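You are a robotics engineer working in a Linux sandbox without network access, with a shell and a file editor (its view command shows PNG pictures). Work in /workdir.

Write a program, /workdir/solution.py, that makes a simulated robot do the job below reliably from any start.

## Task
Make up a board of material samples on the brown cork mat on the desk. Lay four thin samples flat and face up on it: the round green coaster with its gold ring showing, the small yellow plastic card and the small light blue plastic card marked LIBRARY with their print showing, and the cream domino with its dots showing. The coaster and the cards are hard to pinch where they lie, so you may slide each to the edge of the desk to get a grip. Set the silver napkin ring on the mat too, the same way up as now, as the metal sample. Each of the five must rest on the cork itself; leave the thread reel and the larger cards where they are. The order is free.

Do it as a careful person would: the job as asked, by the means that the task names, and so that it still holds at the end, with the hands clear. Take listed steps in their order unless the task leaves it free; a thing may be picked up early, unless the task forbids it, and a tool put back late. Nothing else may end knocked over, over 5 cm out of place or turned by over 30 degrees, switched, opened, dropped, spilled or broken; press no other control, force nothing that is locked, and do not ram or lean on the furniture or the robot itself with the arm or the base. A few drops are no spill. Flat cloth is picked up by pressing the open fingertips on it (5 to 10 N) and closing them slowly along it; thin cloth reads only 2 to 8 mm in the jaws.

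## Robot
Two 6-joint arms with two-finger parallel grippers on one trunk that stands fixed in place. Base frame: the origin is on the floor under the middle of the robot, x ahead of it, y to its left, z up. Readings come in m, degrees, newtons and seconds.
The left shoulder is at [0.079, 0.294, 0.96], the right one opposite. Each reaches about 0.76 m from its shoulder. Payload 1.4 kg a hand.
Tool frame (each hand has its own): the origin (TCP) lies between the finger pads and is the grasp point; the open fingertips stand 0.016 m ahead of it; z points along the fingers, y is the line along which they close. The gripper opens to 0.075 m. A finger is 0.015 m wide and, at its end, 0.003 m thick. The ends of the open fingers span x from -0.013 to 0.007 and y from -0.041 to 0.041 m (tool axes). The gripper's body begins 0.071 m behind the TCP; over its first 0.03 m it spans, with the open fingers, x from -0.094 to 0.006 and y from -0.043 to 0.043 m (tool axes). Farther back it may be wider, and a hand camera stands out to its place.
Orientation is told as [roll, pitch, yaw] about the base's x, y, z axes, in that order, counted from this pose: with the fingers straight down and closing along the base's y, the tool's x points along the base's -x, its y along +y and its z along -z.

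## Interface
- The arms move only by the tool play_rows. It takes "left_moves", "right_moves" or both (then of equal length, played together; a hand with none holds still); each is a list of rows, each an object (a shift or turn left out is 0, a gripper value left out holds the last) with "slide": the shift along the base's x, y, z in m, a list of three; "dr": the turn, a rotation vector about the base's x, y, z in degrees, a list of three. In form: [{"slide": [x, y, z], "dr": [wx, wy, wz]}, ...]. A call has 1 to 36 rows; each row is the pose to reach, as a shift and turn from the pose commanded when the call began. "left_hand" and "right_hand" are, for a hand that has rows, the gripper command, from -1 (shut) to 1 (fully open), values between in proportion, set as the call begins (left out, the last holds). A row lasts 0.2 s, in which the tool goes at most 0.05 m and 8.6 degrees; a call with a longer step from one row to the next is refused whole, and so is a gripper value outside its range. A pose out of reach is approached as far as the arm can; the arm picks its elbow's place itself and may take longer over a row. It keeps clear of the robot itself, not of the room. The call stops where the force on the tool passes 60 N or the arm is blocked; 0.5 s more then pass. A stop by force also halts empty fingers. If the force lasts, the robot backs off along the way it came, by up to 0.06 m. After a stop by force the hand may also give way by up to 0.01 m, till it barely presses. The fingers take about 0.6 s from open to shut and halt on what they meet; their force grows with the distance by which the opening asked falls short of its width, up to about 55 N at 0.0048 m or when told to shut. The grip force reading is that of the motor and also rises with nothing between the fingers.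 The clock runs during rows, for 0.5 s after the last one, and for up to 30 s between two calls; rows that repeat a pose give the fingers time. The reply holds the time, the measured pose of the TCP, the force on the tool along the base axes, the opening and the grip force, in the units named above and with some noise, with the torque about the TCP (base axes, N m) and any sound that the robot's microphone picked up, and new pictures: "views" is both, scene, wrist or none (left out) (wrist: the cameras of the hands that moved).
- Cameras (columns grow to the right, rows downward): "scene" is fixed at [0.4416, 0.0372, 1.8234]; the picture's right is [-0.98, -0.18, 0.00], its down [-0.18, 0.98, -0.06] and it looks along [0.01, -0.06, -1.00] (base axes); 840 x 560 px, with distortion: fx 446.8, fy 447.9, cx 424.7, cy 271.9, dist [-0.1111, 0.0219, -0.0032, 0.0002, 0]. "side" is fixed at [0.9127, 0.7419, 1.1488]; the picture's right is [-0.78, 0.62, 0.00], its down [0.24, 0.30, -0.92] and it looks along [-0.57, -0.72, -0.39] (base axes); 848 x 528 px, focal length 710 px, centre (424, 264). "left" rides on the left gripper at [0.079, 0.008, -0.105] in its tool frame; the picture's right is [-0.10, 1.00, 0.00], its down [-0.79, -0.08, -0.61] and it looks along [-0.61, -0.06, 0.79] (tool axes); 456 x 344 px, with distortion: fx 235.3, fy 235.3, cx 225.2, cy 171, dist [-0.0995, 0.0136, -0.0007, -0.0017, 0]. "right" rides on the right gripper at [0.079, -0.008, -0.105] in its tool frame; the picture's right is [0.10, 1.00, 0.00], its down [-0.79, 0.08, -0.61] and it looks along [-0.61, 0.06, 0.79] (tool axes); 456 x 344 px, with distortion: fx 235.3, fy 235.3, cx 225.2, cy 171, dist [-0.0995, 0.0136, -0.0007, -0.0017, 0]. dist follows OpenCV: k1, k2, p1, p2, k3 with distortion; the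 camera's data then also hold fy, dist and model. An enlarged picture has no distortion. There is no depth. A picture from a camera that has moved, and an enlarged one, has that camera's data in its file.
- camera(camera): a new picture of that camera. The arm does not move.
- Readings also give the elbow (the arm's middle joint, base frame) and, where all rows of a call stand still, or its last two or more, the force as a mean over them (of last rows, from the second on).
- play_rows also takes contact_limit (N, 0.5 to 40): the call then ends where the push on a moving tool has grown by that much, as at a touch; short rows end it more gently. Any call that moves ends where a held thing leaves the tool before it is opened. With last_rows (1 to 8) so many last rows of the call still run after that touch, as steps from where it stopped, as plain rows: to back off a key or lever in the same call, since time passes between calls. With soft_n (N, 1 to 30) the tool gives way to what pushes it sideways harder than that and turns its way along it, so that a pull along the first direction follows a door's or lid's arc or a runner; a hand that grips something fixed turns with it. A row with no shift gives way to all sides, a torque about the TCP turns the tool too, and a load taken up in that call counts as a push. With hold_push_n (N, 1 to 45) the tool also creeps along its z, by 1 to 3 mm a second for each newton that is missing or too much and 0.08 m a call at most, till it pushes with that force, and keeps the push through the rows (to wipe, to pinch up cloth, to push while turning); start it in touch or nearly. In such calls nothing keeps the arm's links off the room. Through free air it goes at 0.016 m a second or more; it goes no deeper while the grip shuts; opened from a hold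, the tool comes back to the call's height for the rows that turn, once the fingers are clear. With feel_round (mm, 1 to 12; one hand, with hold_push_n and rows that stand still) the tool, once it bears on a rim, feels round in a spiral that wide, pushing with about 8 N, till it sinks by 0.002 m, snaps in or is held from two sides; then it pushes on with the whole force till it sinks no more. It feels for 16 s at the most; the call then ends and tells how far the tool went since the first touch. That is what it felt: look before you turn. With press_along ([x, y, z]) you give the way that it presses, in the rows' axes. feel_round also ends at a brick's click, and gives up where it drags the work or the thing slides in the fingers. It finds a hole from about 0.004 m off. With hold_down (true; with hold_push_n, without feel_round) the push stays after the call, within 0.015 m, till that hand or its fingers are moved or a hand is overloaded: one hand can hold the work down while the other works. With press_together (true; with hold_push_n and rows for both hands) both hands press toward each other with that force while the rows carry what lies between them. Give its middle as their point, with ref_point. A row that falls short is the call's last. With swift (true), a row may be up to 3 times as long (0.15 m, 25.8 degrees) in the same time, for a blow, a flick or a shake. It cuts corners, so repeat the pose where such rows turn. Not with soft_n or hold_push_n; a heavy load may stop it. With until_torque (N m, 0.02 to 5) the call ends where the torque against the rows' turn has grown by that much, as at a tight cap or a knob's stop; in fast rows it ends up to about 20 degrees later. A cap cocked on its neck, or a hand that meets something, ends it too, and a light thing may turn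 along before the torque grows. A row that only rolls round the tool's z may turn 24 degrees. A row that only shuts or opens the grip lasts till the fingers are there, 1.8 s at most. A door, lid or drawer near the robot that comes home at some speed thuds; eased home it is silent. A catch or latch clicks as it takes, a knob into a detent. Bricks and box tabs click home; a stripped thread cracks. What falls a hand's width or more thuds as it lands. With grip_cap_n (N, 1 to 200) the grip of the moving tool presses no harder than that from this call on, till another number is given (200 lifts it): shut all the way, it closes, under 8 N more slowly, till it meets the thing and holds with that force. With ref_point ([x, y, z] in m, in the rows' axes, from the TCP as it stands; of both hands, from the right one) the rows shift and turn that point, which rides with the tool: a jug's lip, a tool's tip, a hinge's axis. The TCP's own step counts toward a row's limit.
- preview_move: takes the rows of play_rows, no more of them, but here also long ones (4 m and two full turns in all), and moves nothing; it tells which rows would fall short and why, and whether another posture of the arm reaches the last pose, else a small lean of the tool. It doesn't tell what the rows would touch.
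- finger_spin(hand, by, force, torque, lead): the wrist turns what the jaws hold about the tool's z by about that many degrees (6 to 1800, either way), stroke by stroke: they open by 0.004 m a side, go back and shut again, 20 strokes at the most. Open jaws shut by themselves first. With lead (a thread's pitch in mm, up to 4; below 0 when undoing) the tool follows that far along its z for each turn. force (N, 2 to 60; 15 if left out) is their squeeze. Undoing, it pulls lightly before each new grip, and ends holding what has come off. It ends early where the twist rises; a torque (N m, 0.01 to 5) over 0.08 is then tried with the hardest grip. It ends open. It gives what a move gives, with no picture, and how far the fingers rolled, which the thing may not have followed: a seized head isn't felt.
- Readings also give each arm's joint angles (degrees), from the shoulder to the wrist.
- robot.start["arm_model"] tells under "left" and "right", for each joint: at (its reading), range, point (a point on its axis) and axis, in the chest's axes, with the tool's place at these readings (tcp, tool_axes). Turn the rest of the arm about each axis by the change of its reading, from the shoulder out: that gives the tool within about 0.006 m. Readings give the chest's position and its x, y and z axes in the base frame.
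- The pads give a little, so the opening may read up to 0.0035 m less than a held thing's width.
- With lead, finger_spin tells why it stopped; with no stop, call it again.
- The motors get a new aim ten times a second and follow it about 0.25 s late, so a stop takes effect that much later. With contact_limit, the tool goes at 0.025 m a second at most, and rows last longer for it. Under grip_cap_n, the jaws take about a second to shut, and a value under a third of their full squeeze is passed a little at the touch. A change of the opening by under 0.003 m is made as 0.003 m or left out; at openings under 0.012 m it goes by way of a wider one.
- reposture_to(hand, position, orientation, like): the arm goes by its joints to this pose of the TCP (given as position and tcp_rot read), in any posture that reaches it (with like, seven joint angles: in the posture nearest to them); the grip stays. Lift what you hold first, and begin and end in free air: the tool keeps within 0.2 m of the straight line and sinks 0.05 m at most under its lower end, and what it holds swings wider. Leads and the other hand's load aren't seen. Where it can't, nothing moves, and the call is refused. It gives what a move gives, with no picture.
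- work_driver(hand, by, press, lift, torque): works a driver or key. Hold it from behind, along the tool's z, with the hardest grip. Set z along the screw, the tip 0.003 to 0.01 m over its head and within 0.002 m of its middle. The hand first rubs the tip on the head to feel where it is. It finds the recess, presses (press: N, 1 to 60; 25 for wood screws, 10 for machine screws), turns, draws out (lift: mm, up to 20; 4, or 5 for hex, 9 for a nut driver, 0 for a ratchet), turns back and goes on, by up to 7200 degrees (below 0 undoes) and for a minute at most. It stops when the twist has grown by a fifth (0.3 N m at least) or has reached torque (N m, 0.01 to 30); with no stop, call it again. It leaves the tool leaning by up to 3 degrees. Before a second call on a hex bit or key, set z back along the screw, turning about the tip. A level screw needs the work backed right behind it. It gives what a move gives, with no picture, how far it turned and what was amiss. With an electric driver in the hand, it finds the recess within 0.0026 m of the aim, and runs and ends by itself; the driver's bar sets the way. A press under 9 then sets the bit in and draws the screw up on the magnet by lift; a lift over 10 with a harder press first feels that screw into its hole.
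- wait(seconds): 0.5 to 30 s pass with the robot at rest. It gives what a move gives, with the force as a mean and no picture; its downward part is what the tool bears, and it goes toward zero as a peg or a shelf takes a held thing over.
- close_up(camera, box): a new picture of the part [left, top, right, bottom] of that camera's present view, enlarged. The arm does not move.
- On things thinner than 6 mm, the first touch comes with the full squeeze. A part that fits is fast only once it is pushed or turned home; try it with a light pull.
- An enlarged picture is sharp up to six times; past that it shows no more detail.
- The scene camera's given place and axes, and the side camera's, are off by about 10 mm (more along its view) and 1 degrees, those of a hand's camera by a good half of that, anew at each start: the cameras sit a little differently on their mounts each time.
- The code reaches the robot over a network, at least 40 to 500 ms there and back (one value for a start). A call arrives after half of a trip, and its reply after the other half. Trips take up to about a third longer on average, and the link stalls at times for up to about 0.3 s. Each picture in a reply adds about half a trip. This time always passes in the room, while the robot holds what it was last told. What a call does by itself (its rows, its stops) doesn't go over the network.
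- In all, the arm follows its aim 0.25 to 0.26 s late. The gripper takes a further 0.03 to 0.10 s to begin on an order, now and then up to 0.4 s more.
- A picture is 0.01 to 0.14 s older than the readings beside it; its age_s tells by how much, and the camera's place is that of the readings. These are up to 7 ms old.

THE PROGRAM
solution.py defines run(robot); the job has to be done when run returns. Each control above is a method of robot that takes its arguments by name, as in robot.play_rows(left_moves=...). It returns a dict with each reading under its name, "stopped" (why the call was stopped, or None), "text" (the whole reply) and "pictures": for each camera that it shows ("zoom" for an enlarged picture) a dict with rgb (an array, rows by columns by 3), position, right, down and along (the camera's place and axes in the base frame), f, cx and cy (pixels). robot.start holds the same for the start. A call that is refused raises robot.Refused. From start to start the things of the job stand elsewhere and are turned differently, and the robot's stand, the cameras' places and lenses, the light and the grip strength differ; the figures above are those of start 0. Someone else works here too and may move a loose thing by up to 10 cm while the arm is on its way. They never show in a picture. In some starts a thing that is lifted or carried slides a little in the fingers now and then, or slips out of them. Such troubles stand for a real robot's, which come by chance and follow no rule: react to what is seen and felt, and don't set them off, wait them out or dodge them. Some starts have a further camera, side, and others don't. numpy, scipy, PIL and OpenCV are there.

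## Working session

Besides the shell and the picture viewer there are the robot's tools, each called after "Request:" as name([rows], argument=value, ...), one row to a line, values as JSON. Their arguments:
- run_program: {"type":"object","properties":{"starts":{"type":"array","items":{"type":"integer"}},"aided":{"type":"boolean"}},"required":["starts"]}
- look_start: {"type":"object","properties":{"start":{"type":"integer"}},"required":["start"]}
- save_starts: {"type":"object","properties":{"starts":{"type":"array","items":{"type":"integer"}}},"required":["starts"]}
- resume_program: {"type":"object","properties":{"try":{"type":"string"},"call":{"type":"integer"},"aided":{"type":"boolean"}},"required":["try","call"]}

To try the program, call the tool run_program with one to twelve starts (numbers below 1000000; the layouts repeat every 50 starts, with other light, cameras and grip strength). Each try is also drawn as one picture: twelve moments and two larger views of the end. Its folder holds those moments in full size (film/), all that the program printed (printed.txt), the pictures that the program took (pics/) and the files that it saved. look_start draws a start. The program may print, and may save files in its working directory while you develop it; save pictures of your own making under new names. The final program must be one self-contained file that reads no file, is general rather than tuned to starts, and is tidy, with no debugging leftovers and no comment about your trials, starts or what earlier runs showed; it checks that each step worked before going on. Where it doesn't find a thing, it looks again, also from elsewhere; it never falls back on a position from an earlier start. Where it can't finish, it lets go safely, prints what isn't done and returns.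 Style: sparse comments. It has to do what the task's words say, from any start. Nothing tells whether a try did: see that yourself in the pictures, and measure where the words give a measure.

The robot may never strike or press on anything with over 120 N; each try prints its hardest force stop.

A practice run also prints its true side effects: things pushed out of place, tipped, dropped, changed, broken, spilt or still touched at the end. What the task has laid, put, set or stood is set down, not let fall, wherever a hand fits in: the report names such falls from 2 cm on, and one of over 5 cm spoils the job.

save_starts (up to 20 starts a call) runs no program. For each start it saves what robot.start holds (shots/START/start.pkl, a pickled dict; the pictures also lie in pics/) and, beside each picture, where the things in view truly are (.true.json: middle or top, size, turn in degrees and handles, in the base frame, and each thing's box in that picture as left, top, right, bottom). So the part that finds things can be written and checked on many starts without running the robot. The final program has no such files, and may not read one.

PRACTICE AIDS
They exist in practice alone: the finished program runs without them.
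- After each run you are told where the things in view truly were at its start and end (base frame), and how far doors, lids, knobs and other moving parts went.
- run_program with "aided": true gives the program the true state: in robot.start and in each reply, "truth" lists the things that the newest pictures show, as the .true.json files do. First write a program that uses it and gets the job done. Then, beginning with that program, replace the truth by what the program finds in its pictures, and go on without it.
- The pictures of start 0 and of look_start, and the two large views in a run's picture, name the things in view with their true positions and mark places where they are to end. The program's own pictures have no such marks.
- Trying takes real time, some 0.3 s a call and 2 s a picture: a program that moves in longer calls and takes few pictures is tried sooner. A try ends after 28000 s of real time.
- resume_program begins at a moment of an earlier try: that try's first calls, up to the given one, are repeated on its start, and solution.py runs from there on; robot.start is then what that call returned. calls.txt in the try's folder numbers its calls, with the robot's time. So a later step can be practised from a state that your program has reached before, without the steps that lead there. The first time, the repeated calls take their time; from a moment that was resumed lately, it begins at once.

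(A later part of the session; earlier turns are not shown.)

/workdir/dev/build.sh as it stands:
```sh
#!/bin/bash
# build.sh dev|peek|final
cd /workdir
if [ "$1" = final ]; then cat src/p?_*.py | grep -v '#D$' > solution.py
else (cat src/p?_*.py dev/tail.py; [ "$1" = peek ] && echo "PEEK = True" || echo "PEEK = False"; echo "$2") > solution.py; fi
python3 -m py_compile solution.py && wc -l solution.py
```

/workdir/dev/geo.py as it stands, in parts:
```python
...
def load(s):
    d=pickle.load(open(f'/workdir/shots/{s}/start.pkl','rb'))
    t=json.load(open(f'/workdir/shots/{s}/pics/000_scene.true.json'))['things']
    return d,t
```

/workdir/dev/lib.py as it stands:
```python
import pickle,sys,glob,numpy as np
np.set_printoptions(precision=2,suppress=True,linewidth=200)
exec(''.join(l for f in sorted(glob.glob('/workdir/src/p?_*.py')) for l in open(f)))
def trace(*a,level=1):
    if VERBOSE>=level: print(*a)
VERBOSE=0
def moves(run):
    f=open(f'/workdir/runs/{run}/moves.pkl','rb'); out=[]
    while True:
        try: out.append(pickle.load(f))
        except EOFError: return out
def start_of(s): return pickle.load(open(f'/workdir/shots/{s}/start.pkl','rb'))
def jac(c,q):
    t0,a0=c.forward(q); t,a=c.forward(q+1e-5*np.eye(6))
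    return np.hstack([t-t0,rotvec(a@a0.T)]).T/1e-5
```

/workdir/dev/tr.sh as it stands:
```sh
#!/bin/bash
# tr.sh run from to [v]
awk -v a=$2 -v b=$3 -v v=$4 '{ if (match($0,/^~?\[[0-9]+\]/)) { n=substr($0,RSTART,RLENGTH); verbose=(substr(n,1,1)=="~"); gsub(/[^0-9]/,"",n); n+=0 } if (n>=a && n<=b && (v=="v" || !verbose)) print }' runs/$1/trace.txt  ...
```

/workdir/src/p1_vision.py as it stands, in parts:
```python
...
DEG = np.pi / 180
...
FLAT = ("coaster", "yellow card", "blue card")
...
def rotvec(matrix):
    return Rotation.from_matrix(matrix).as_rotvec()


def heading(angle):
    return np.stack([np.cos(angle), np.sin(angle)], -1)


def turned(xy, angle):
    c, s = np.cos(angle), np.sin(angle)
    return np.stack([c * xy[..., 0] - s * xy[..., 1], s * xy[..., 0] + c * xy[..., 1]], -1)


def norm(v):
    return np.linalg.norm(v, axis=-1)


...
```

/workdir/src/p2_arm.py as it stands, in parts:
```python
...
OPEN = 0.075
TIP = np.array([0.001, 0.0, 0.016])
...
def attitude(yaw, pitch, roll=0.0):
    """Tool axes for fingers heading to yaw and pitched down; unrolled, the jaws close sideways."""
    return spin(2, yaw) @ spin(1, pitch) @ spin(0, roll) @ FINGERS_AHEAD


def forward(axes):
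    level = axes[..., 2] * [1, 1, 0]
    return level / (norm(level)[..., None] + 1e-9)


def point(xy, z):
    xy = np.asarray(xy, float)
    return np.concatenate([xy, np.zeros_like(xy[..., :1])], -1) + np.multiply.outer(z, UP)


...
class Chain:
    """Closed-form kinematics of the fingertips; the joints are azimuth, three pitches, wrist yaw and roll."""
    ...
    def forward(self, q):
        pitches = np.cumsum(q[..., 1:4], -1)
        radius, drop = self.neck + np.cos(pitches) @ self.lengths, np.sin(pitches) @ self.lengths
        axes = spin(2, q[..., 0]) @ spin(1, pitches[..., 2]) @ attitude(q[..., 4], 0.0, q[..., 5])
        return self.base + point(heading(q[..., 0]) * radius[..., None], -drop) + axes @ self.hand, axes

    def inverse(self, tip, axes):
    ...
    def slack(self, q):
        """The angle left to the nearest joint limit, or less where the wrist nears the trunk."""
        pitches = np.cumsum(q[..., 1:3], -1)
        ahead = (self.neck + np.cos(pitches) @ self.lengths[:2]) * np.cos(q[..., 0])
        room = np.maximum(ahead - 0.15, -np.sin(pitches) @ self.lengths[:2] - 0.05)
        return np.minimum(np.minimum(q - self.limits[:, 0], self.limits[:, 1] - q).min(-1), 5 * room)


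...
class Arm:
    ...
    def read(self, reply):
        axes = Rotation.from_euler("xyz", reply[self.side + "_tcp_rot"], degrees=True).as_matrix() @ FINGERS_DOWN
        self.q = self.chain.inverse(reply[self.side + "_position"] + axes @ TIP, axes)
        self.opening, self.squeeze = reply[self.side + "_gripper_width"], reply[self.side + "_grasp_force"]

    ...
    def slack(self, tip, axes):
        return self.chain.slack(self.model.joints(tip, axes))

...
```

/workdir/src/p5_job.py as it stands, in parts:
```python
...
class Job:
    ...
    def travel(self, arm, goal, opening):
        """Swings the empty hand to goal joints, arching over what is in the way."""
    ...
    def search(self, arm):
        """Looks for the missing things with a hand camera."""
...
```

```bash
cd /workdir && grep " survey " runs/010_start12/trace.txt | grep -E '^\[(245|266|287|362|386)\]' | cut -c1-260;  dev/tr.sh 010_start12 362 385 | grep -v survey | cut -c1-150; echo; dev/tr.sh 010_start16 178 240 | cut -c1-170 | grep -v -E "follow|slid|pressed"
```

```text
[245] survey [ 0.9997 -0.0252] 0.4413 mat:0.558,0.035,99 coaster:0.468,-0.243,90 domino:0.664,-0.261,174 ring:0.683,0.219,0 reel:0.653,-0.318,0 yellow card:0.550,-0.050,8 blue card:0.608,0.104,102
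[266] survey [ 0.9997 -0.0252] 0.4413 mat:0.559,0.034,99 coaster:0.468,-0.243,56 ring:0.683,0.219,0 reel:0.653,-0.317,0 yellow card:0.550,-0.050,8 blue card:0.608,0.103,102 domino:0.530,0.013,-173
[287] survey [ 0.9997 -0.0252] 0.4413 mat:0.559,0.034,99 coaster:0.468,-0.243,90 reel:0.653,-0.317,0 yellow card:0.550,-0.050,8 blue card:0.608,0.103,102 domino:0.530,0.013,-173 ring:0.608,0.017,0
[362] survey [ 0.9997 -0.0252] 0.4413 mat:0.559,0.034,99 coaster:0.460,-0.243,90 reel:0.653,-0.317,0 yellow card:0.550,-0.050,8 blue card:0.608,0.103,102 domino:0.530,0.013,-173 ring:0.608,0.017,0
[386] survey [ 0.9997 -0.0252] 0.4413 mat:0.559,0.034,99 reel:0.653,-0.317,0 yellow card:0.550,-0.050,8 blue card:0.621,0.105,98 domino:0.530,0.013,-173 ring:0.608,0.017,0 coaster:0.539,0.103,45
[362] PINCH coaster right depth 0.0246 bite 0.0182 10.0 0.5042 [ 37.29 -20.54 113.21 -68.92 -59.92 -69.4 ]
[364] sight right [('mat', 60, 0.85), ('coaster', 46, 1.0), ('yellow card', 35, 1.0)] [0.02 0.2 1. ] [-0.3331 -0.0465 0.1255]
[364] follow coaster 46 1.0 [-1.29 0.23 0. ]
[364] there? coaster [-1.29 0.23]
[365] reached [ 0.398 -0.2219 0.7361] miss [ 0.8172 -0.066 -0.2667]
[366] reached [ 0.4305 -0.2368 0.7366] miss [0.6079 0.598 0.1994]
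[368] TRUE coaster (0.48, -0.228, 0.751) -74.0 10
[368] pinched 0.0053 52.8 [-0.2299 -0.9551 -0.2091]
[369] TRUE coaster (0.5, -0.226, 0.758) -73.0 10
[370] TRUE coaster (0.547, 0.061, 0.787) -26.0 29
[371] TRUE coaster (0.548, 0.11, 0.782) -22.0 31
[372] follow mat 109 1.0 [-0.1201 0.0007 0.0466]
[372] there? mat [-0.1201 0.0007]
[373] sight right [('mat', 30, 0.37), ('blue card', 60, 0.38)] [-38.97 22.3 46.53] [-13.79 3.07 -14.35]
[373] SET coaster [0.52 0.09 2.54] 54.0 [ 47.89 -32.66 79.48 -14.3 -14.03 -79.3 ]
[374] TRUE coaster (0.548, 0.11, 0.777) -22.0 31
[375] TRUE coaster (0.549, 0.111, 0.777) -22.0 31
[376] TRUE coaster (0.549, 0.111, 0.778) -22.0 31
[376] reached [0.5073 0.0785 0.7891] miss [-0.33 -0.57 -2.26]
[377] TRUE coaster (0.55, 0.112, 0.773) -22.0 30
[378] TRUE coaster (0.558, 0.118, 0.75) -17.0 0
[378] TRUE expired card (0.642, 0.121, 0.747) -82.0 0
[378] lowered [-0.31 0.19 -1.22]

[183] survey [1. 0.0038] 0.3756 mat:0.494,0.099,12 blue card:0.394,0.313,48 domino:0.629,-0.178,-122 ring:0.579,0.301,0 reel:0.595,-0.248,0 coaster:0.444,0.111,90 yellow 
[183] PINCH blue card left depth 0.0194 bite 0.0238 40.0 0.2025 [-29.01 -46.79 131.78 -22.3 41.37 42.02]
[185] sight left [('coaster', 43, 0.91), ('yellow card', 22, 0.82), ('blue card', 51, 1.0)] [ 0.96 -0.37 1.61] [0.0603 0.829 0.0482]
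[185] there? blue card [-0.2685 0.0757]
[186] reached [0.3332 0.2837 0.7256] miss [ 0.29 -1.8 0.1 ]
[188] reached [0.3692 0.3071 0.7252] miss [ 0.8842 -0.7142 -0.3369]
[189] TRUE expired card (0.395, 0.297, 0.732) -131.0 1
[189] play left 352.8 [0.3711 0.309 0.73 ] w 0.021 0.1 F [-0.2, -0.8, -0.6] stopped in row 4 (left hand): the held thing left the tool; the commanded pose is now the meas
[189] SETBACK the left arm stopped short: stopped in row 4 (left hand): the held thing left the tool; the commanded pose is now the measured one
[190] TRUE expired card (0.378, 0.286, 0.731) -131.0 1
[191] TRUE expired card (0.378, 0.286, 0.731) -131.0 0
[196] survey [1. 0.0038] 0.3756 mat:0.494,0.099,12 blue card:0.377,0.303,48 domino:0.629,-0.178,-122 ring:0.579,0.301,0 reel:0.595,-0.248,0 coaster:0.444,0.111,90 yellow 
[196] PINCH blue card left depth 0.0023 bite 0.0437 40.0 0.3626 [-29.07 -44.42 131.44 -24.38 41.41 41.78]
[198] sight left [('mat', 66, 0.8), ('coaster', 47, 0.85), ('yellow card', 22, 0.77), ('blue card', 38, 0.97)] [0.793 0.7405 0.1691] [-0.1945 0.3844 0.0798]
[198] there? blue card [-0.0986 0.0635]
[199] TRUE expired card (0.433, 0.289, 0.731) -130.0 0
[200] reached [0.3249 0.2818 0.716 ] miss [-1.13 0.81 -1.19]
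[201] reached [0.3678 0.3065 0.7169] miss [-0.53 -1.12 -0.28]
[203] pinched 0.0 45.4 [-0.64 0.5 -2.23]
[204] SETBACK the blue card isn't in the fingers
[210] survey [1. 0.0038] 0.3756 mat:0.494,0.099,12 domino:0.629,-0.178,-122 ring:0.579,0.301,0 reel:0.595,-0.248,0 coaster:0.444,0.111,90 yellow card:0.578,0.076,13 blue 
[210] SLIDE blue card left [0.4313 0.3045 0.3929 0.3194] [ 0. 70. 0.] -0.0113
[212] sight left [('mat', 102, 0.71), ('coaster', 18, 0.22), ('yellow card', 51, 0.78), ('blue card', 63, 1.0)] [ 0.3321 -0.0055 -0.9367] [ 0.1857 -0.2917 0.2049]
[212] there? blue card [-0.0556 0.007 ]
[213] reached [0.4476 0.3064 0.7457] miss [0.34 1.77 0.36]
[216] there? blue card [-0.3385 0.1424]
[217] TRUE expired card (0.428, 0.29, 0.731) -130.0 0
[219] TRUE expired card (0.401, 0.297, 0.731) -131.0 0
[221] TRUE expired card (0.395, 0.3, 0.731) -131.0 0
[229] survey [1. 0.0038] 0.3756 mat:0.494,0.099,12 domino:0.629,-0.178,-122 ring:0.579,0.301,0 reel:0.595,-0.248,0 coaster:0.444,0.111,90 yellow card:0.578,0.076,13 blue 
[229] PINCH blue card left depth 0.0194 bite 0.024 40.0 0.2207 [-28.45 -46.88 132.52 -23.52 41.1 42.48]
[231] sight left [('coaster', 42, 0.86), ('yellow card', 21, 0.86), ('blue card', 49, 1.0)] [0.09 0.26 1.87] [-0.0123 0.7729 -0.0696]
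[231] there? blue card [-0.1772 -0.0515]
[232] reached [0.3324 0.2871 0.7243] miss [-0.38 -1.3 -1.18]
[233] reached [0.3677 0.3112 0.7248] miss [-0.6262 0.4098 -0.6734]
[234] TRUE expired card (0.396, 0.3, 0.732) -130.0 1
[234] play left 421.3 [0.3721 0.3124 0.7307] w 0.0202 6.8 F [-0.5, -0.6, -0.2] stopped in row 2 (left hand): the held thing left the tool; the commanded pose is now the m
[234] SETBACK the left arm stopped short: stopped in row 2 (left hand): the held thing left the tool; the commanded pose is now the measured one
[235] TRUE expired card (0.389, 0.294, 0.731) -130.0 0
```

```bash
cd /workdir && grep -E "SLIDE|PINCH|SET |GRASP|reach;|out of" runs/010_start11/trace.txt | sed -E 's/  +/ /g' | cut -c1-330 | head -12; grep -E "PINCH (coaster|blue)" runs/010_start11/trace.txt; grep -m1 " survey " runs/010_start11/trace.txt; python3 - <<'E'
exec(open('/workdir/dev/lib.py').read())
c=Chain(start_of(11),'right'); print(c.limits/DEG, c.base, c.lengths, c.neck, c.hand)
for m in moves('010_start11'):
    if 162<=m['n']<=165: print(m['n'],m['aims'][-3:]/DEG,m['q']/DEG,c.forward(m['q'])[0],c.forward(m['aims'][-1])[0])
E
```

```text
[55] SLIDE coaster right [ 0.4097 -0.3111 0.3853 -0.1731] [10. 70. 0.] -0.0535
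[78] SLIDE coaster right [ 0.4056 -0.2806 0.3853 -0.1731] [10. 70. 0.] -0.0533
[97] SLIDE coaster right [ 0.4025 -0.2622 0.3856 -0.1702] [20. 70. 0.] -0.0541
[109] SLIDE coaster right [ 0.4025 -0.2622 0.3856 -0.1702] [20. 70. 0.] -0.0537
[129] SLIDE coaster right [ 0.3989 -0.2474 0.3855 -0.1707] [20. 70. 0.] -0.0425
[141] SLIDE yellow card right [ 0.4416 -0.4196 0.364 -0.4121] [-20. 70. 0.] -0.0161
[162] PINCH yellow card right depth 0.0202 bite 0.0217 40.0 -0.4445 [ 7.16 -47.64 140.97 -34.9 -43.35 -39.07]
[165] play right 291.2 [ 0.3064 -0.3813 0.7816] w 0.0404 0.1 F [-1.5, -1.3, 4.7] right hand out of reach, approached as far as the arm can: row 4 (row 4: the arm would meet the robot's body; short by 0.014 m and 0.0 degrees)
[165] SETBACK the right arm stopped short: out of reach
[170] PINCH yellow card right depth 0.0202 bite 0.0217 40.0 -0.4442 [ 7.13 -47.75 141.05 -34.86 -43.34 -39.19]
[173] play right 306.5 [ 0.3054 -0.3809 0.7787] w 0.0404 0.0 F [-0.4, -1.2, 2.7] right hand out of reach, approached as far as the arm can: row 3 (row 3: the arm would meet the robot's body; short by 0.007 m and 0.0 degrees)
[173] SETBACK the right arm stopped short: out of reach
[217] PINCH blue card left depth 0.0218 bite 0.0241 10.0 0.4053 [ 39.   -23.86 115.38 -52.77 -71.21 -44.15]
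[224] PINCH blue card left depth 0.0217 bite 0.0242 10.0 0.4077 [ 39.   -23.86 115.38 -52.76 -71.21 -44.14]
[482] PINCH coaster right depth 0.0311 bite 0.0136 35.0 -0.1664 [ 47.21 -45.26 116.47   9.68 -54.97  -7.02]
[6] survey [ 0.9954 -0.0959] 0.3822 mat:0.495,0.036,163 coaster:0.410,-0.311,90 yellow card:0.441,-0.420,17 blue card:0.511,0.361,27 domino:0.587,-0.170,108 ring:0.603,0.342,0 reel:0.573,-0.337,0
[[-114.59  114.59]
 [-177.99   28.01]
 [   8.    161.22]
 [ -74.24  101.76]
 [ -88.     88.  ]
 [-118.    118.  ]] [ 0.06 -0.3   0.96] [0.26 0.25 0.07] 0.01997609 [ 0.05 -0.    0.18]
163 [[ 15.48 -78.5  142.46   3.77 -46.36 -26.18]
 [ 16.82 -78.23 143.36   2.34 -47.33 -26.64]
 [ 17.27 -78.14 143.66   1.86 -47.66 -26.79]] [ 17.09 -78.88 143.5    2.66 -47.15 -26.39] [ 0.31 -0.38  0.81] [ 0.31 -0.38  0.81]
165 [[ 17.51 -53.54 143.08 -22.27 -47.72 -26.42]
 [ 17.54 -50.32 142.57 -24.95 -47.75 -26.41]
 [ 17.55 -49.2  142.37 -25.85 -47.76 -26.4 ]] [ 17.18 -70.07 144.83  -7.88 -47.23 -26.6 ] [ 0.31 -0.38  0.78] [ 0.31 -0.38  0.72]
```

```bash
cd /workdir && cat > dev/x_body.py <<'E'
def _work(self):
    rng = np.random.default_rng(1); out = []
    for arm in self.arms:
        c = arm.chain
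        home = c.inverse(c.base + [0.33, 0, -0.08], attitude(0.0, 50 * DEG))
        self.travel(arm, home, 0.045)
        origin, frame = c.forward(arm.aim)
        n = 0
        while n < (330 if arm.side == "right" else 170):
            axes = attitude(rng.uniform(-70, 70) * DEG, rng.uniform(8, 55 if n % 5 else 90) * DEG, rng.choice([-1, 1] if n % 5 else [0]) * np.pi / 2)
            y, z = c.base[1] + rng.uniform(-0.3, 0.3), rng.choice([0.71, 0.735, 0.76, 0.81])
            xs = np.arange(0.46, 0.2, -0.008)
            q = c.inverse(np.column_stack([xs, 0 * xs + y, 0 * xs + z]), axes)
            ok = np.minimum(q - c.limits[:, 0], c.limits[:, 1] - q).min(-1) > 2 * DEG
            k = np.argmin(ok) if not ok.all() else len(ok)
            q = q[:min(k, 31)]
            if len(q) < 6: continue
            p = np.cumsum(q[-1, 1:3])
            if c.neck + np.cos(p) @ c.lengths[:2] > 0.26 and rng.random() < 0.8: continue
            path = np.vstack([np.linspace(arm.aim, q[0], 6)[1:-1], q])
            rows = [{"slide": (tip - a @ TIP - origin + frame @ TIP).tolist(), "dr": (rotvec(a @ frame.T) / DEG).tolist()} for tip, a in zip(*c.forward(path))]
            try: r = self.robot.preview_move(**{arm.side + "_moves": rows})
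            except self.robot.Refused as e: r = {"text": "REFUSED " + str(e)}
            out.append((arm.side, path, r["text"])); n += 1
        self.travel(arm, arm.rest, OPEN)
        pickle.dump(out, open("body.pkl", "wb"))
Job.work = _work
E
dev/build.sh dev "$(cat dev/x_body.py)"; ls shots/11/pics shots/1/pics
```

```text
1673 solution.py
shots/1/pics:
000_left.json
000_left.png
000_left.true.json
000_right.json
000_right.png
000_right.true.json
000_scene.json
000_scene.png
000_scene.true.json
000_side.json
000_side.png
000_side.true.json

shots/11/pics:
000_left.json
000_left.png
000_left.true.json
000_right.json
000_right.png
000_right.true.json
000_scene.json
000_scene.png
000_scene.true.json
000_side.json
000_side.png
000_side.true.json
```

Request:
run_program(starts=[11], aided=true)

```text
start 11: the program ran to its end; ended at 111 s after 504 calls; force stops 0; side effects: none; picture: runs/012_start11/film.png
truly, at the start (base frame, m): coaster middle [0.411, -0.316, 0.732], turned 158.0 degrees; cork mat middle [0.505, 0.03, 0.733], turned -18.0 degrees; expired card middle [0.442, -0.425, 0.73], turned 16.0 degrees; expired card middle [0.526, 0.353, 0.73], turned 26.0 degrees; domino middle [0.592, -0.178, 0.733], turned -73.0 degrees; napkin ring middle [0.617, 0.333, 0.743], turned -86.0 degrees; thread reel middle [0.574, -0.344, 0.752], turned 173.0 degrees; recipe card middle [0.651, -0.464, 0.73], turned -94.0 degrees; lesson bill middle [0.639, -0.653, 0.73], turned -103.0 degrees; rechargeable battery middle [0.717, 0.234, 0.754], turned -97.0 degrees
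truly, at the end (base frame, m): coaster middle [0.411, -0.316, 0.732], turned 158.0 degrees; cork mat middle [0.505, 0.03, 0.733], turned -18.0 degrees; expired card middle [0.442, -0.425, 0.73], turned 16.0 degrees; expired card middle [0.526, 0.353, 0.73], turned 26.0 degrees; domino middle [0.592, -0.178, 0.733], turned -73.0 degrees; napkin ring middle [0.617, 0.333, 0.743], turned -86.0 degrees; thread reel middle [0.574, -0.344, 0.752], turned 173.0 degrees
truly, parts that move: label printer print button slides from 0 (shut) to 2 (open) mm: -0 at the start, -0 to -0 on the way, -0 at the end; label printer clear button slides from 0 (shut) to 2 (open) mm: -0 at the start, -0 to -0 on the way, -0 at the end; label printer m key slides from 0 (shut) to 2 (open) mm: -0 at the start, -0 to -0 on the way, -0 at the end; label printer n key slides from 0 (shut) to 2 (open) mm: -0 at the start, -0 to -0 on the way, -0 at the end; label printer b key slides from 0 (shut) to 2 (open) mm: -0 at the start, -0 to -0 on the way, -0 at the end; label printer v key slides from 0 (shut) to 2 (open) mm: -0 at the start, -0 to -0 on the way, -0 at the end; label printer power button slides from 0 (shut) to 2 (open) mm: -0 at the start, -0 to -0 on the way, -0 at the end; label printer l key slides from 0 (shut) to 2 (open) mm: -0 at the start, -0 to -0 on the way, -0 at the end
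```

```bash
cd /workdir && grep -A12 CRASH runs/012_start11/trace.txt; python3 - <<'E'
import pickle,re,collections
D=pickle.load(open('runs/012_start11/body.pkl','rb'))
C=collections.Counter(re.sub(r'[\d.]+','N',re.sub(r'(\d+, )+','',t))[:260] for s,p,t in D)
for k,v in C.most_common(12): print(v,k)
E
```

```text
222 every row is in reach
63 right hand would fall short: row N (row N: the arm would meet the robot's body; short by N m and N degrees; no clear posture reaches the last pose from here)
38 right hand would fall short: row N (row N: the arm would meet the robot's body; short by N m and N degrees; no clear posture reaches the last pose from here; it does with the tool turned by [-N] degrees about the base axes)
31 left hand would fall short: row N (row N: the arm would meet the robot's body; short by N m and N degrees; no clear posture reaches the last pose from here)
28 right hand would fall short: row N (row N: the arm would meet the robot's body; short by N m and N degrees; no clear posture reaches the last pose from here; it does with the tool turned by [-N-N] degrees about the base axes)
27 right hand would fall short: row N (row N: the arm would meet the robot's body; short by N m and N degrees; no clear posture reaches the last pose from here; it does with the tool turned by [N] degrees about the base axes)
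24 left hand would fall short: row N (row N: the arm would meet the robot's body; short by N m and N degrees; no clear posture reaches the last pose from here; it does with the tool turned by [-N-N] degrees about the base axes)
19 left hand would fall short: row N (row N: the arm would meet the robot's body; short by N m and N degrees; no clear posture reaches the last pose from here; it does with the tool turned by [-N] degrees about the base axes)
18 right hand would fall short: row N (row N: the arm would meet the robot's body; short by N m and N degrees; no clear posture reaches the last pose from here; it does with the tool turned by [N-N] degrees about the base axes)
11 left hand would fall short: row N (row N: the arm would meet the robot's body; short by N m and N degrees; no clear posture reaches the last pose from here; it does with the tool turned by [N] degrees about the base axes)
8 left hand would fall short: row N (row N: the arm would meet the robot's body; short by N m and N degrees; no clear posture reaches the last pose from here; it does with the tool turned by [-N-N-N] degrees about the base axes)
6 left hand would fall short: row N (row N: the arm would meet the robot's body; short by N m and N degrees; no clear posture reaches the last pose from here; it does with the tool turned by [N-N] degrees about the base axes)
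```

View /workdir/start0/pics/000_side.png

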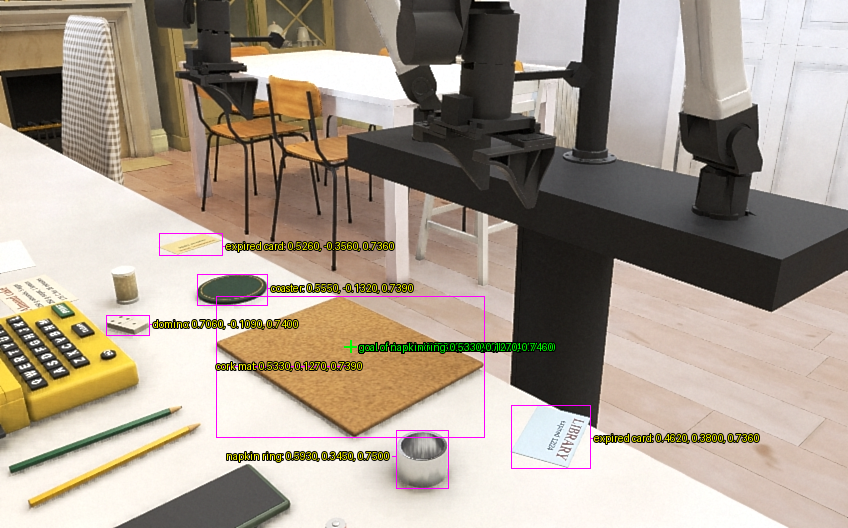

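```bash
cd /workdir && cat > /tmp/a.py <<'E'
exec(open('/workdir/dev/lib.py').read())
import re
np.set_printoptions(precision=4)
D=pickle.load(open('runs/012_start11/body.pkl','rb')); C={s:Chain(start_of(11),s) for s in ('left','right')}
Q=[];Y=[];S=[];B=[]
for s,p,t in D:
    m=re.search(r'row (\d+): the arm would meet',t)
    if m:
        k=int(m[1])-1
        if k<4: continue
        Q.append(p[k]);Y.append(-1);S.append(s)
        if k>4: Q.append(p[k-1]);Y.append(1);S.append(s)
    elif 'every' in t: Q.append(p[-1]);Y.append(1);S.append(s)
Q=np.array(Q);Y=np.array(Y)
def frames(c,q):
    p=np.cumsum(q[1:4]); r=c.neck+np.cumsum(np.cos(p)*c.lengths); d=np.cumsum(np.sin(p)*c.lengths)
    P=c.base+point(heading(q[0])*r[:,None],-d); t,a=c.forward(q)
    return P,t,a
F=[frames(C[s],q) for s,q in zip(S,Q)]; P,T,A=map(np.array,zip(*F))
print(len(Y),(Y<0).sum(),'old slack says ok but collides',(np.array([C[s].slack(q) for s,q in zip(S,Q)])[Y<0]>4*DEG).mean(), 'forbids ok',(np.array([C[s].slack(q) for s,q in zip(S,Q)])[Y>0]<2*DEG).mean())
def box(p,v):
    d=np.stack([p[...,0]-v[0],abs(p[...,1])-v[1],abs(p[...,2]-v[2])-v[3]],-1); return norm(np.maximum(d,0))+np.minimum(d.max(-1),0)
def parts(v):
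    fore=P[:,1,None]+np.linspace(0,.4,5)[:,None]*(P[:,0]-P[:,1])[:,None]
    return np.array([box(fore,v).min(1)-v[4],box(P[:,2]+A[:,:,2]*v[5],v)-v[6],box(T+A@v[7:10],v)-v[10],box(P[:,2]+A[:,:,2]*0.05,v)-v[11]])
v0=np.array([.16,.45,.86,.03,.04,0,.045,.08,0,-.13,.03,.04])
f=least_squares(lambda v:np.r_[np.minimum(parts(v).min(0)*Y-0.002,0)*1000,(v-v0)*50],v0,loss='soft_l1',x_scale=.01)
print(f.x); g=parts(f.x); print('which',np.bincount(g.argmin(0)[Y<0])); g=g.min(0)
print('colliding',np.percentile(g[Y<0],[0,10,50,90,97,100])*1000,'free',np.percentile(g[Y>0],[0,3,10,50])*1000)
for i in np.argsort(-g*(Y<0))[:8]: print(S[i],round(g[i]*1000),(Q[i]/DEG).round(),P[i,1],P[i,2])
E
python3 /tmp/a.py
```

```text
778 278 old slack says ok but collides 0.2589928057553957 forbids ok 0.698
[ 0.1488  0.4243  0.8272  0.0222  0.0586 -0.0103  0.0431  0.0785 -0.0025 -0.13    0.0373  0.0555]
which [ 60  38 147  33]
colliding [-26.1834  -9.7436  -2.8106   2.7648  15.3967  38.0049] free [-21.2824  -6.91    -0.9216   6.6925]
right 38 [   4. -104.  140.   45.    2.  -10.] [ 0.2201 -0.2875  1.0703] [ 0.2326 -0.2865  0.9973]
left 34 [  18. -103.  138.   42.    0.   -1.] [0.2188 0.3532 1.07  ] [0.2335 0.3581 0.9977]
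left 30 [ -18. -105.  140.   41.    2.   -7.] [0.2101 0.2515 1.0696] [0.2272 0.246  0.9977]
right 25 [ -28. -103.  151.   32.   37.   15.] [ 0.1735 -0.3597  1.0277] [ 0.1837 -0.3651  0.9546]
right 21 [ 54. -96. 152.  -3. -12. -74.] [ 0.1385 -0.1929  1.012 ] [ 0.1647 -0.1572  0.9527]
right 18 [ -70. -102.  158.   -3.   16.   70.] [ 0.0973 -0.3997  1.0088] [ 0.113  -0.4416  0.9498]
left 17 [-61. -88. 146.  -6.  18.  68.] [0.1387 0.1593 1.0078] [0.1604 0.1203 0.9487]
left 17 [  54. -107.  154.   23.  -30.  -36.] [0.1283 0.3931 1.0278] [0.1432 0.4133 0.9582]
```

```bash
cd /workdir && sed -i '/^def box/,$d' /tmp/a.py && cat >> /tmp/a.py <<'E'
BASE=np.array([C[s].base for s in S]); print(C['left'].base,C['left'].hand)
def box(p,v):
    d=np.stack([p[...,0]-v[0],abs(p[...,1])-v[1],abs(p[...,2]-v[2])-v[3]],-1); return norm(np.maximum(d,0))+np.minimum(d.max(-1),0)
def parts(v):
    cam=T+A@np.array([v[7],0,v[8]])
    col=np.hypot(norm((cam-BASE)[:,:2]),np.maximum(0.86-cam[:,2],0))-v[12]
    return np.array([box(P[:,1]+v[15]*(P[:,0]-P[:,1])*4,v)-v[4],box(P[:,2]+v[5]*(P[:,1]-P[:,2])*14,v)-v[6],box(cam,v)-v[9],box(P[:,2]+A[:,:,2]*v[10],v)-v[11],col,
       np.min([box(T+A@np.array([x,y,v[13]]),v) for x in (-0.095,0.006) for y in (-.043,.043)],0)-v[14]])
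v0=np.array([.16,.45,.85,.03,.05,0,.045,.08,-.13,.03,.05,.05,.07,-.11,.02,0])
rng=np.random.default_rng(0); best=None
for k in range(25):
    f=least_squares(lambda v:np.r_[np.minimum(parts(v).min(0)*Y-0.001,0)*1000,(v-v0)*40],v0+rng.normal(0,.012,len(v0)),loss='soft_l1',x_scale=.01,max_nfev=80)
    if best is None or f.cost<best.cost: best=f
f=best
print(f.cost,f.x); g=parts(f.x); print('which',np.bincount(g.argmin(0)[Y<0])); w=g.argmin(0); g=g.min(0)
print('colliding',np.percentile(g[Y<0],[0,10,50,90,97,100])*1000,'free',np.percentile(g[Y>0],[0,3,10,50])*1000)
for i in np.argsort(-g*(Y<0))[:8]: print(S[i],w[i],round(g[i]*1000),(Q[i]/DEG).round(),P[i,1],P[i,2],T[i]+A[i]@[.079,0,-.12])
E
python3 /tmp/a.py
```

```text
778 278 old slack says ok but collides 0.2589928057553957 forbids ok 0.698
[0.06   0.3003 0.9598] [ 0.045  -0.      0.1823]
335.24894270336716 [ 0.158   0.4309  0.8252  0.0269  0.0509  0.0017  0.0366  0.0811 -0.1356  0.0238  0.0825  0.0506  0.0641 -0.0678  0.0161 -0.0006]
which [ 59  43 140  15   6  15]
colliding [-15.735   -8.0754  -2.6277   2.194    4.7821   7.6231] free [-10.3224  -4.0309  -0.6822   6.2022]
right 2 8 [-81. -50. 150. -48.  33.  55.] [ 0.0824 -0.4428  0.9136] [ 0.0894 -0.4877  0.8553] [ 0.1979 -0.4115  0.8141]
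right 3 7 [-69. -96. 158.  -9.  23.  63.] [ 0.0994 -0.4049  1.0007] [ 0.1154 -0.4474  0.9424] [ 0.2213 -0.37    0.8971]
right 2 6 [  9. -28. 140. -57. -57. -40.] [ 0.2165 -0.2759  0.8516] [ 0.2589 -0.2694  0.7913] [ 0.1784 -0.379   0.7636]
right 2 6 [-80. -60. 148. -29.  29.  51.] [ 0.0876 -0.4584  0.9352] [ 0.0941 -0.4957  0.8717] [ 0.1956 -0.4134  0.8249]
left 2 6 [ -7. -73. 157. -31. -15. -71.] [0.181  0.2857 0.9609] [0.2248 0.2805 0.9014] [0.1944 0.154  0.8531]
right 2 6 [ -5. -74. 152. -18.  25.  53.] [ 0.203  -0.3127  0.9672] [ 0.2396 -0.316   0.903 ] [ 0.1925 -0.1949  0.8541]
left 4 5 [  18. -103.  138.   42.    0.   -1.] [0.2188 0.3532 1.07  ] [0.2335 0.3581 0.9977] [0.1317 0.3214 0.9108]
right 2 5 [ 39. -65. 131. -11.  12.  73.] [ 0.243  -0.1531  0.968 ] [ 0.2756 -0.1269  0.907 ] [ 0.1878 -0.0319  0.8568]
```

```bash
cd /workdir && cat > dev/rel.py <<'E'
import sys,re,glob,numpy as np
np.set_printoptions(precision=0,suppress=True,linewidth=200)
def nums(s): return np.array([float(x) for x in re.findall(r'-?\d+\.?\d*',s)])
exec(open('/workdir/dev/lib.py').read()); np.set_printoptions(precision=0)
N={'coaster':'coaster','yellow card':'expired card','blue card':'expired card','domino':'domino','ring':'napkin ring'}
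for d in sorted(sum((glob.glob(f'/workdir/runs/{a}_start*') for a in sys.argv[1:]),[]),key=lambda d:int(d.split('start')[-1])):
    L=[l for l in open(d+'/trace.txt') if not l.startswith('~')]; M={m['n']:m for m in moves(d.split('/')[-1])}; c={s:Chain(start_of(0),s) for s in ('left','right')}
    out=[]
    for i,l in enumerate(L):
        m=re.match(r'\[(\d+)\] SET ([a-z ]+) \[(.*?)\] ([\d.]+)',l)
        if not m: continue
        j=next(k for k in range(i,len(L)) if ' survey ' in L[k])
        mv=M[int(m[1])+1]; f=forward(c[mv['side']].forward(mv['q'])[1])[:2]; B=np.array([f,turned(f,np.pi/2)])
        T=[nums(x.split(N[m[2]])[1]) for x in L[i:j] if 'TRUE '+N[m[2]] in x]
        e=re.search(m[2]+r':([-\d.]+),([-\d.]+)',L[j])
        if not e: continue
        err=B@(np.array([float(e[1]),float(e[2])])-nums(m[3])[:2])*1000
        s=f"{m[2][0]}{err[0]:+.0f}{err[1]:+.0f}"
        t=[x for x in T if x[4]>24]
        if t and m[2] in FLAT: s+=f"({(B@(T[-1]-t[-1])[:2])[0]*1000:+.0f} h{(t[-1]-T[-1])[2]*1000:.0f} r{(T[-1]-t[-1])[3]:.0f})"
        out.append(s)
    print(d.split('start')[-1],' '.join(out))
E
python3 dev/rel.py 009 010
```

```text
2 c+8-4(-2 h24 r2) y+11-2(+4 h26 r-2) b+10-5(+4 h25 r5) d+6-4 r+3-2
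3 c+10+0(-2 h23 r4) y+9+4(+5 h23 r1) b+12+2(+6 h26 r4) d-7+3 r-0-1
4 c+13-3(+4 h23 r-4) y+10+1(+9 h22 r4) b+6+1(+3 h28 r-4) d+3+10 r+2-13
5 c+10+2(-3 h23 r-2) y+9+2(+5 h26 r-2) b+7+2(+0 h25 r-3) d+3+13 r+1-1
6 c+12+0(+1 h23 r-4) y+12+3(+5 h25 r-5) b+6-2(+4 h26 r-5) d+1+0 r-0-1
7 c+8+6(-2 h23 r-1) y+14-2(+7 h26 r-6) b+7+1(+1 h23 r-356) r+3+1 d-2-3
8 c+3+1(-2 h23 r5) y+14+4(+3 h23 r0) b+12+5(+4 h24 r-1) d+3+5 r-0-0
9 c+1-2(-2 h23 r-2) y+18+4(+7 h22 r3) b+7+3(+3 h26 r6) d+6+6 r-6+3
10 c+12-2(+2 h23 r1) y+8-2(+4 h24 r8) b+10+2(-0 h23 r-2) d-1-3 r+3-0
11 b+12-9(+6 h21 r12) d-1-3 r-4-0 c+1-1(-4 h23 r-4)
12 y+15-1(+8 h23 r3) b+10+3(+4 h26 r6) d+0+3 r-1-4 c+23+1(+10 h23 r5)
13 c+9-0(-1 h23 r3) y+15+3(+4 h24 r-4) b-6+3(-15 h24 r359) d+5+1 r+2+1
14 c+2+0(-0 h23 r-3) y+13-5(+5 h25 r3) b+6-1(+2 h21 r-3) d+2-6 r-2-0
15 c+9+3(+4 h24 r0) y+12+1(+6 h24 r5) b+17-3(+7 h24 r10) d+5+4 r-1-2
16 c+4+1(+0 h23 r0) y+11+1(+7 h22 r2) d+2-4 r-1+1 b-1-3(+4 h28 r-8)
17 c+24-2(+15 h23 r4) y+18-3(+9 h24 r7) b+13+2(+7 h25 r-9) d+1+1 r-2+0
```

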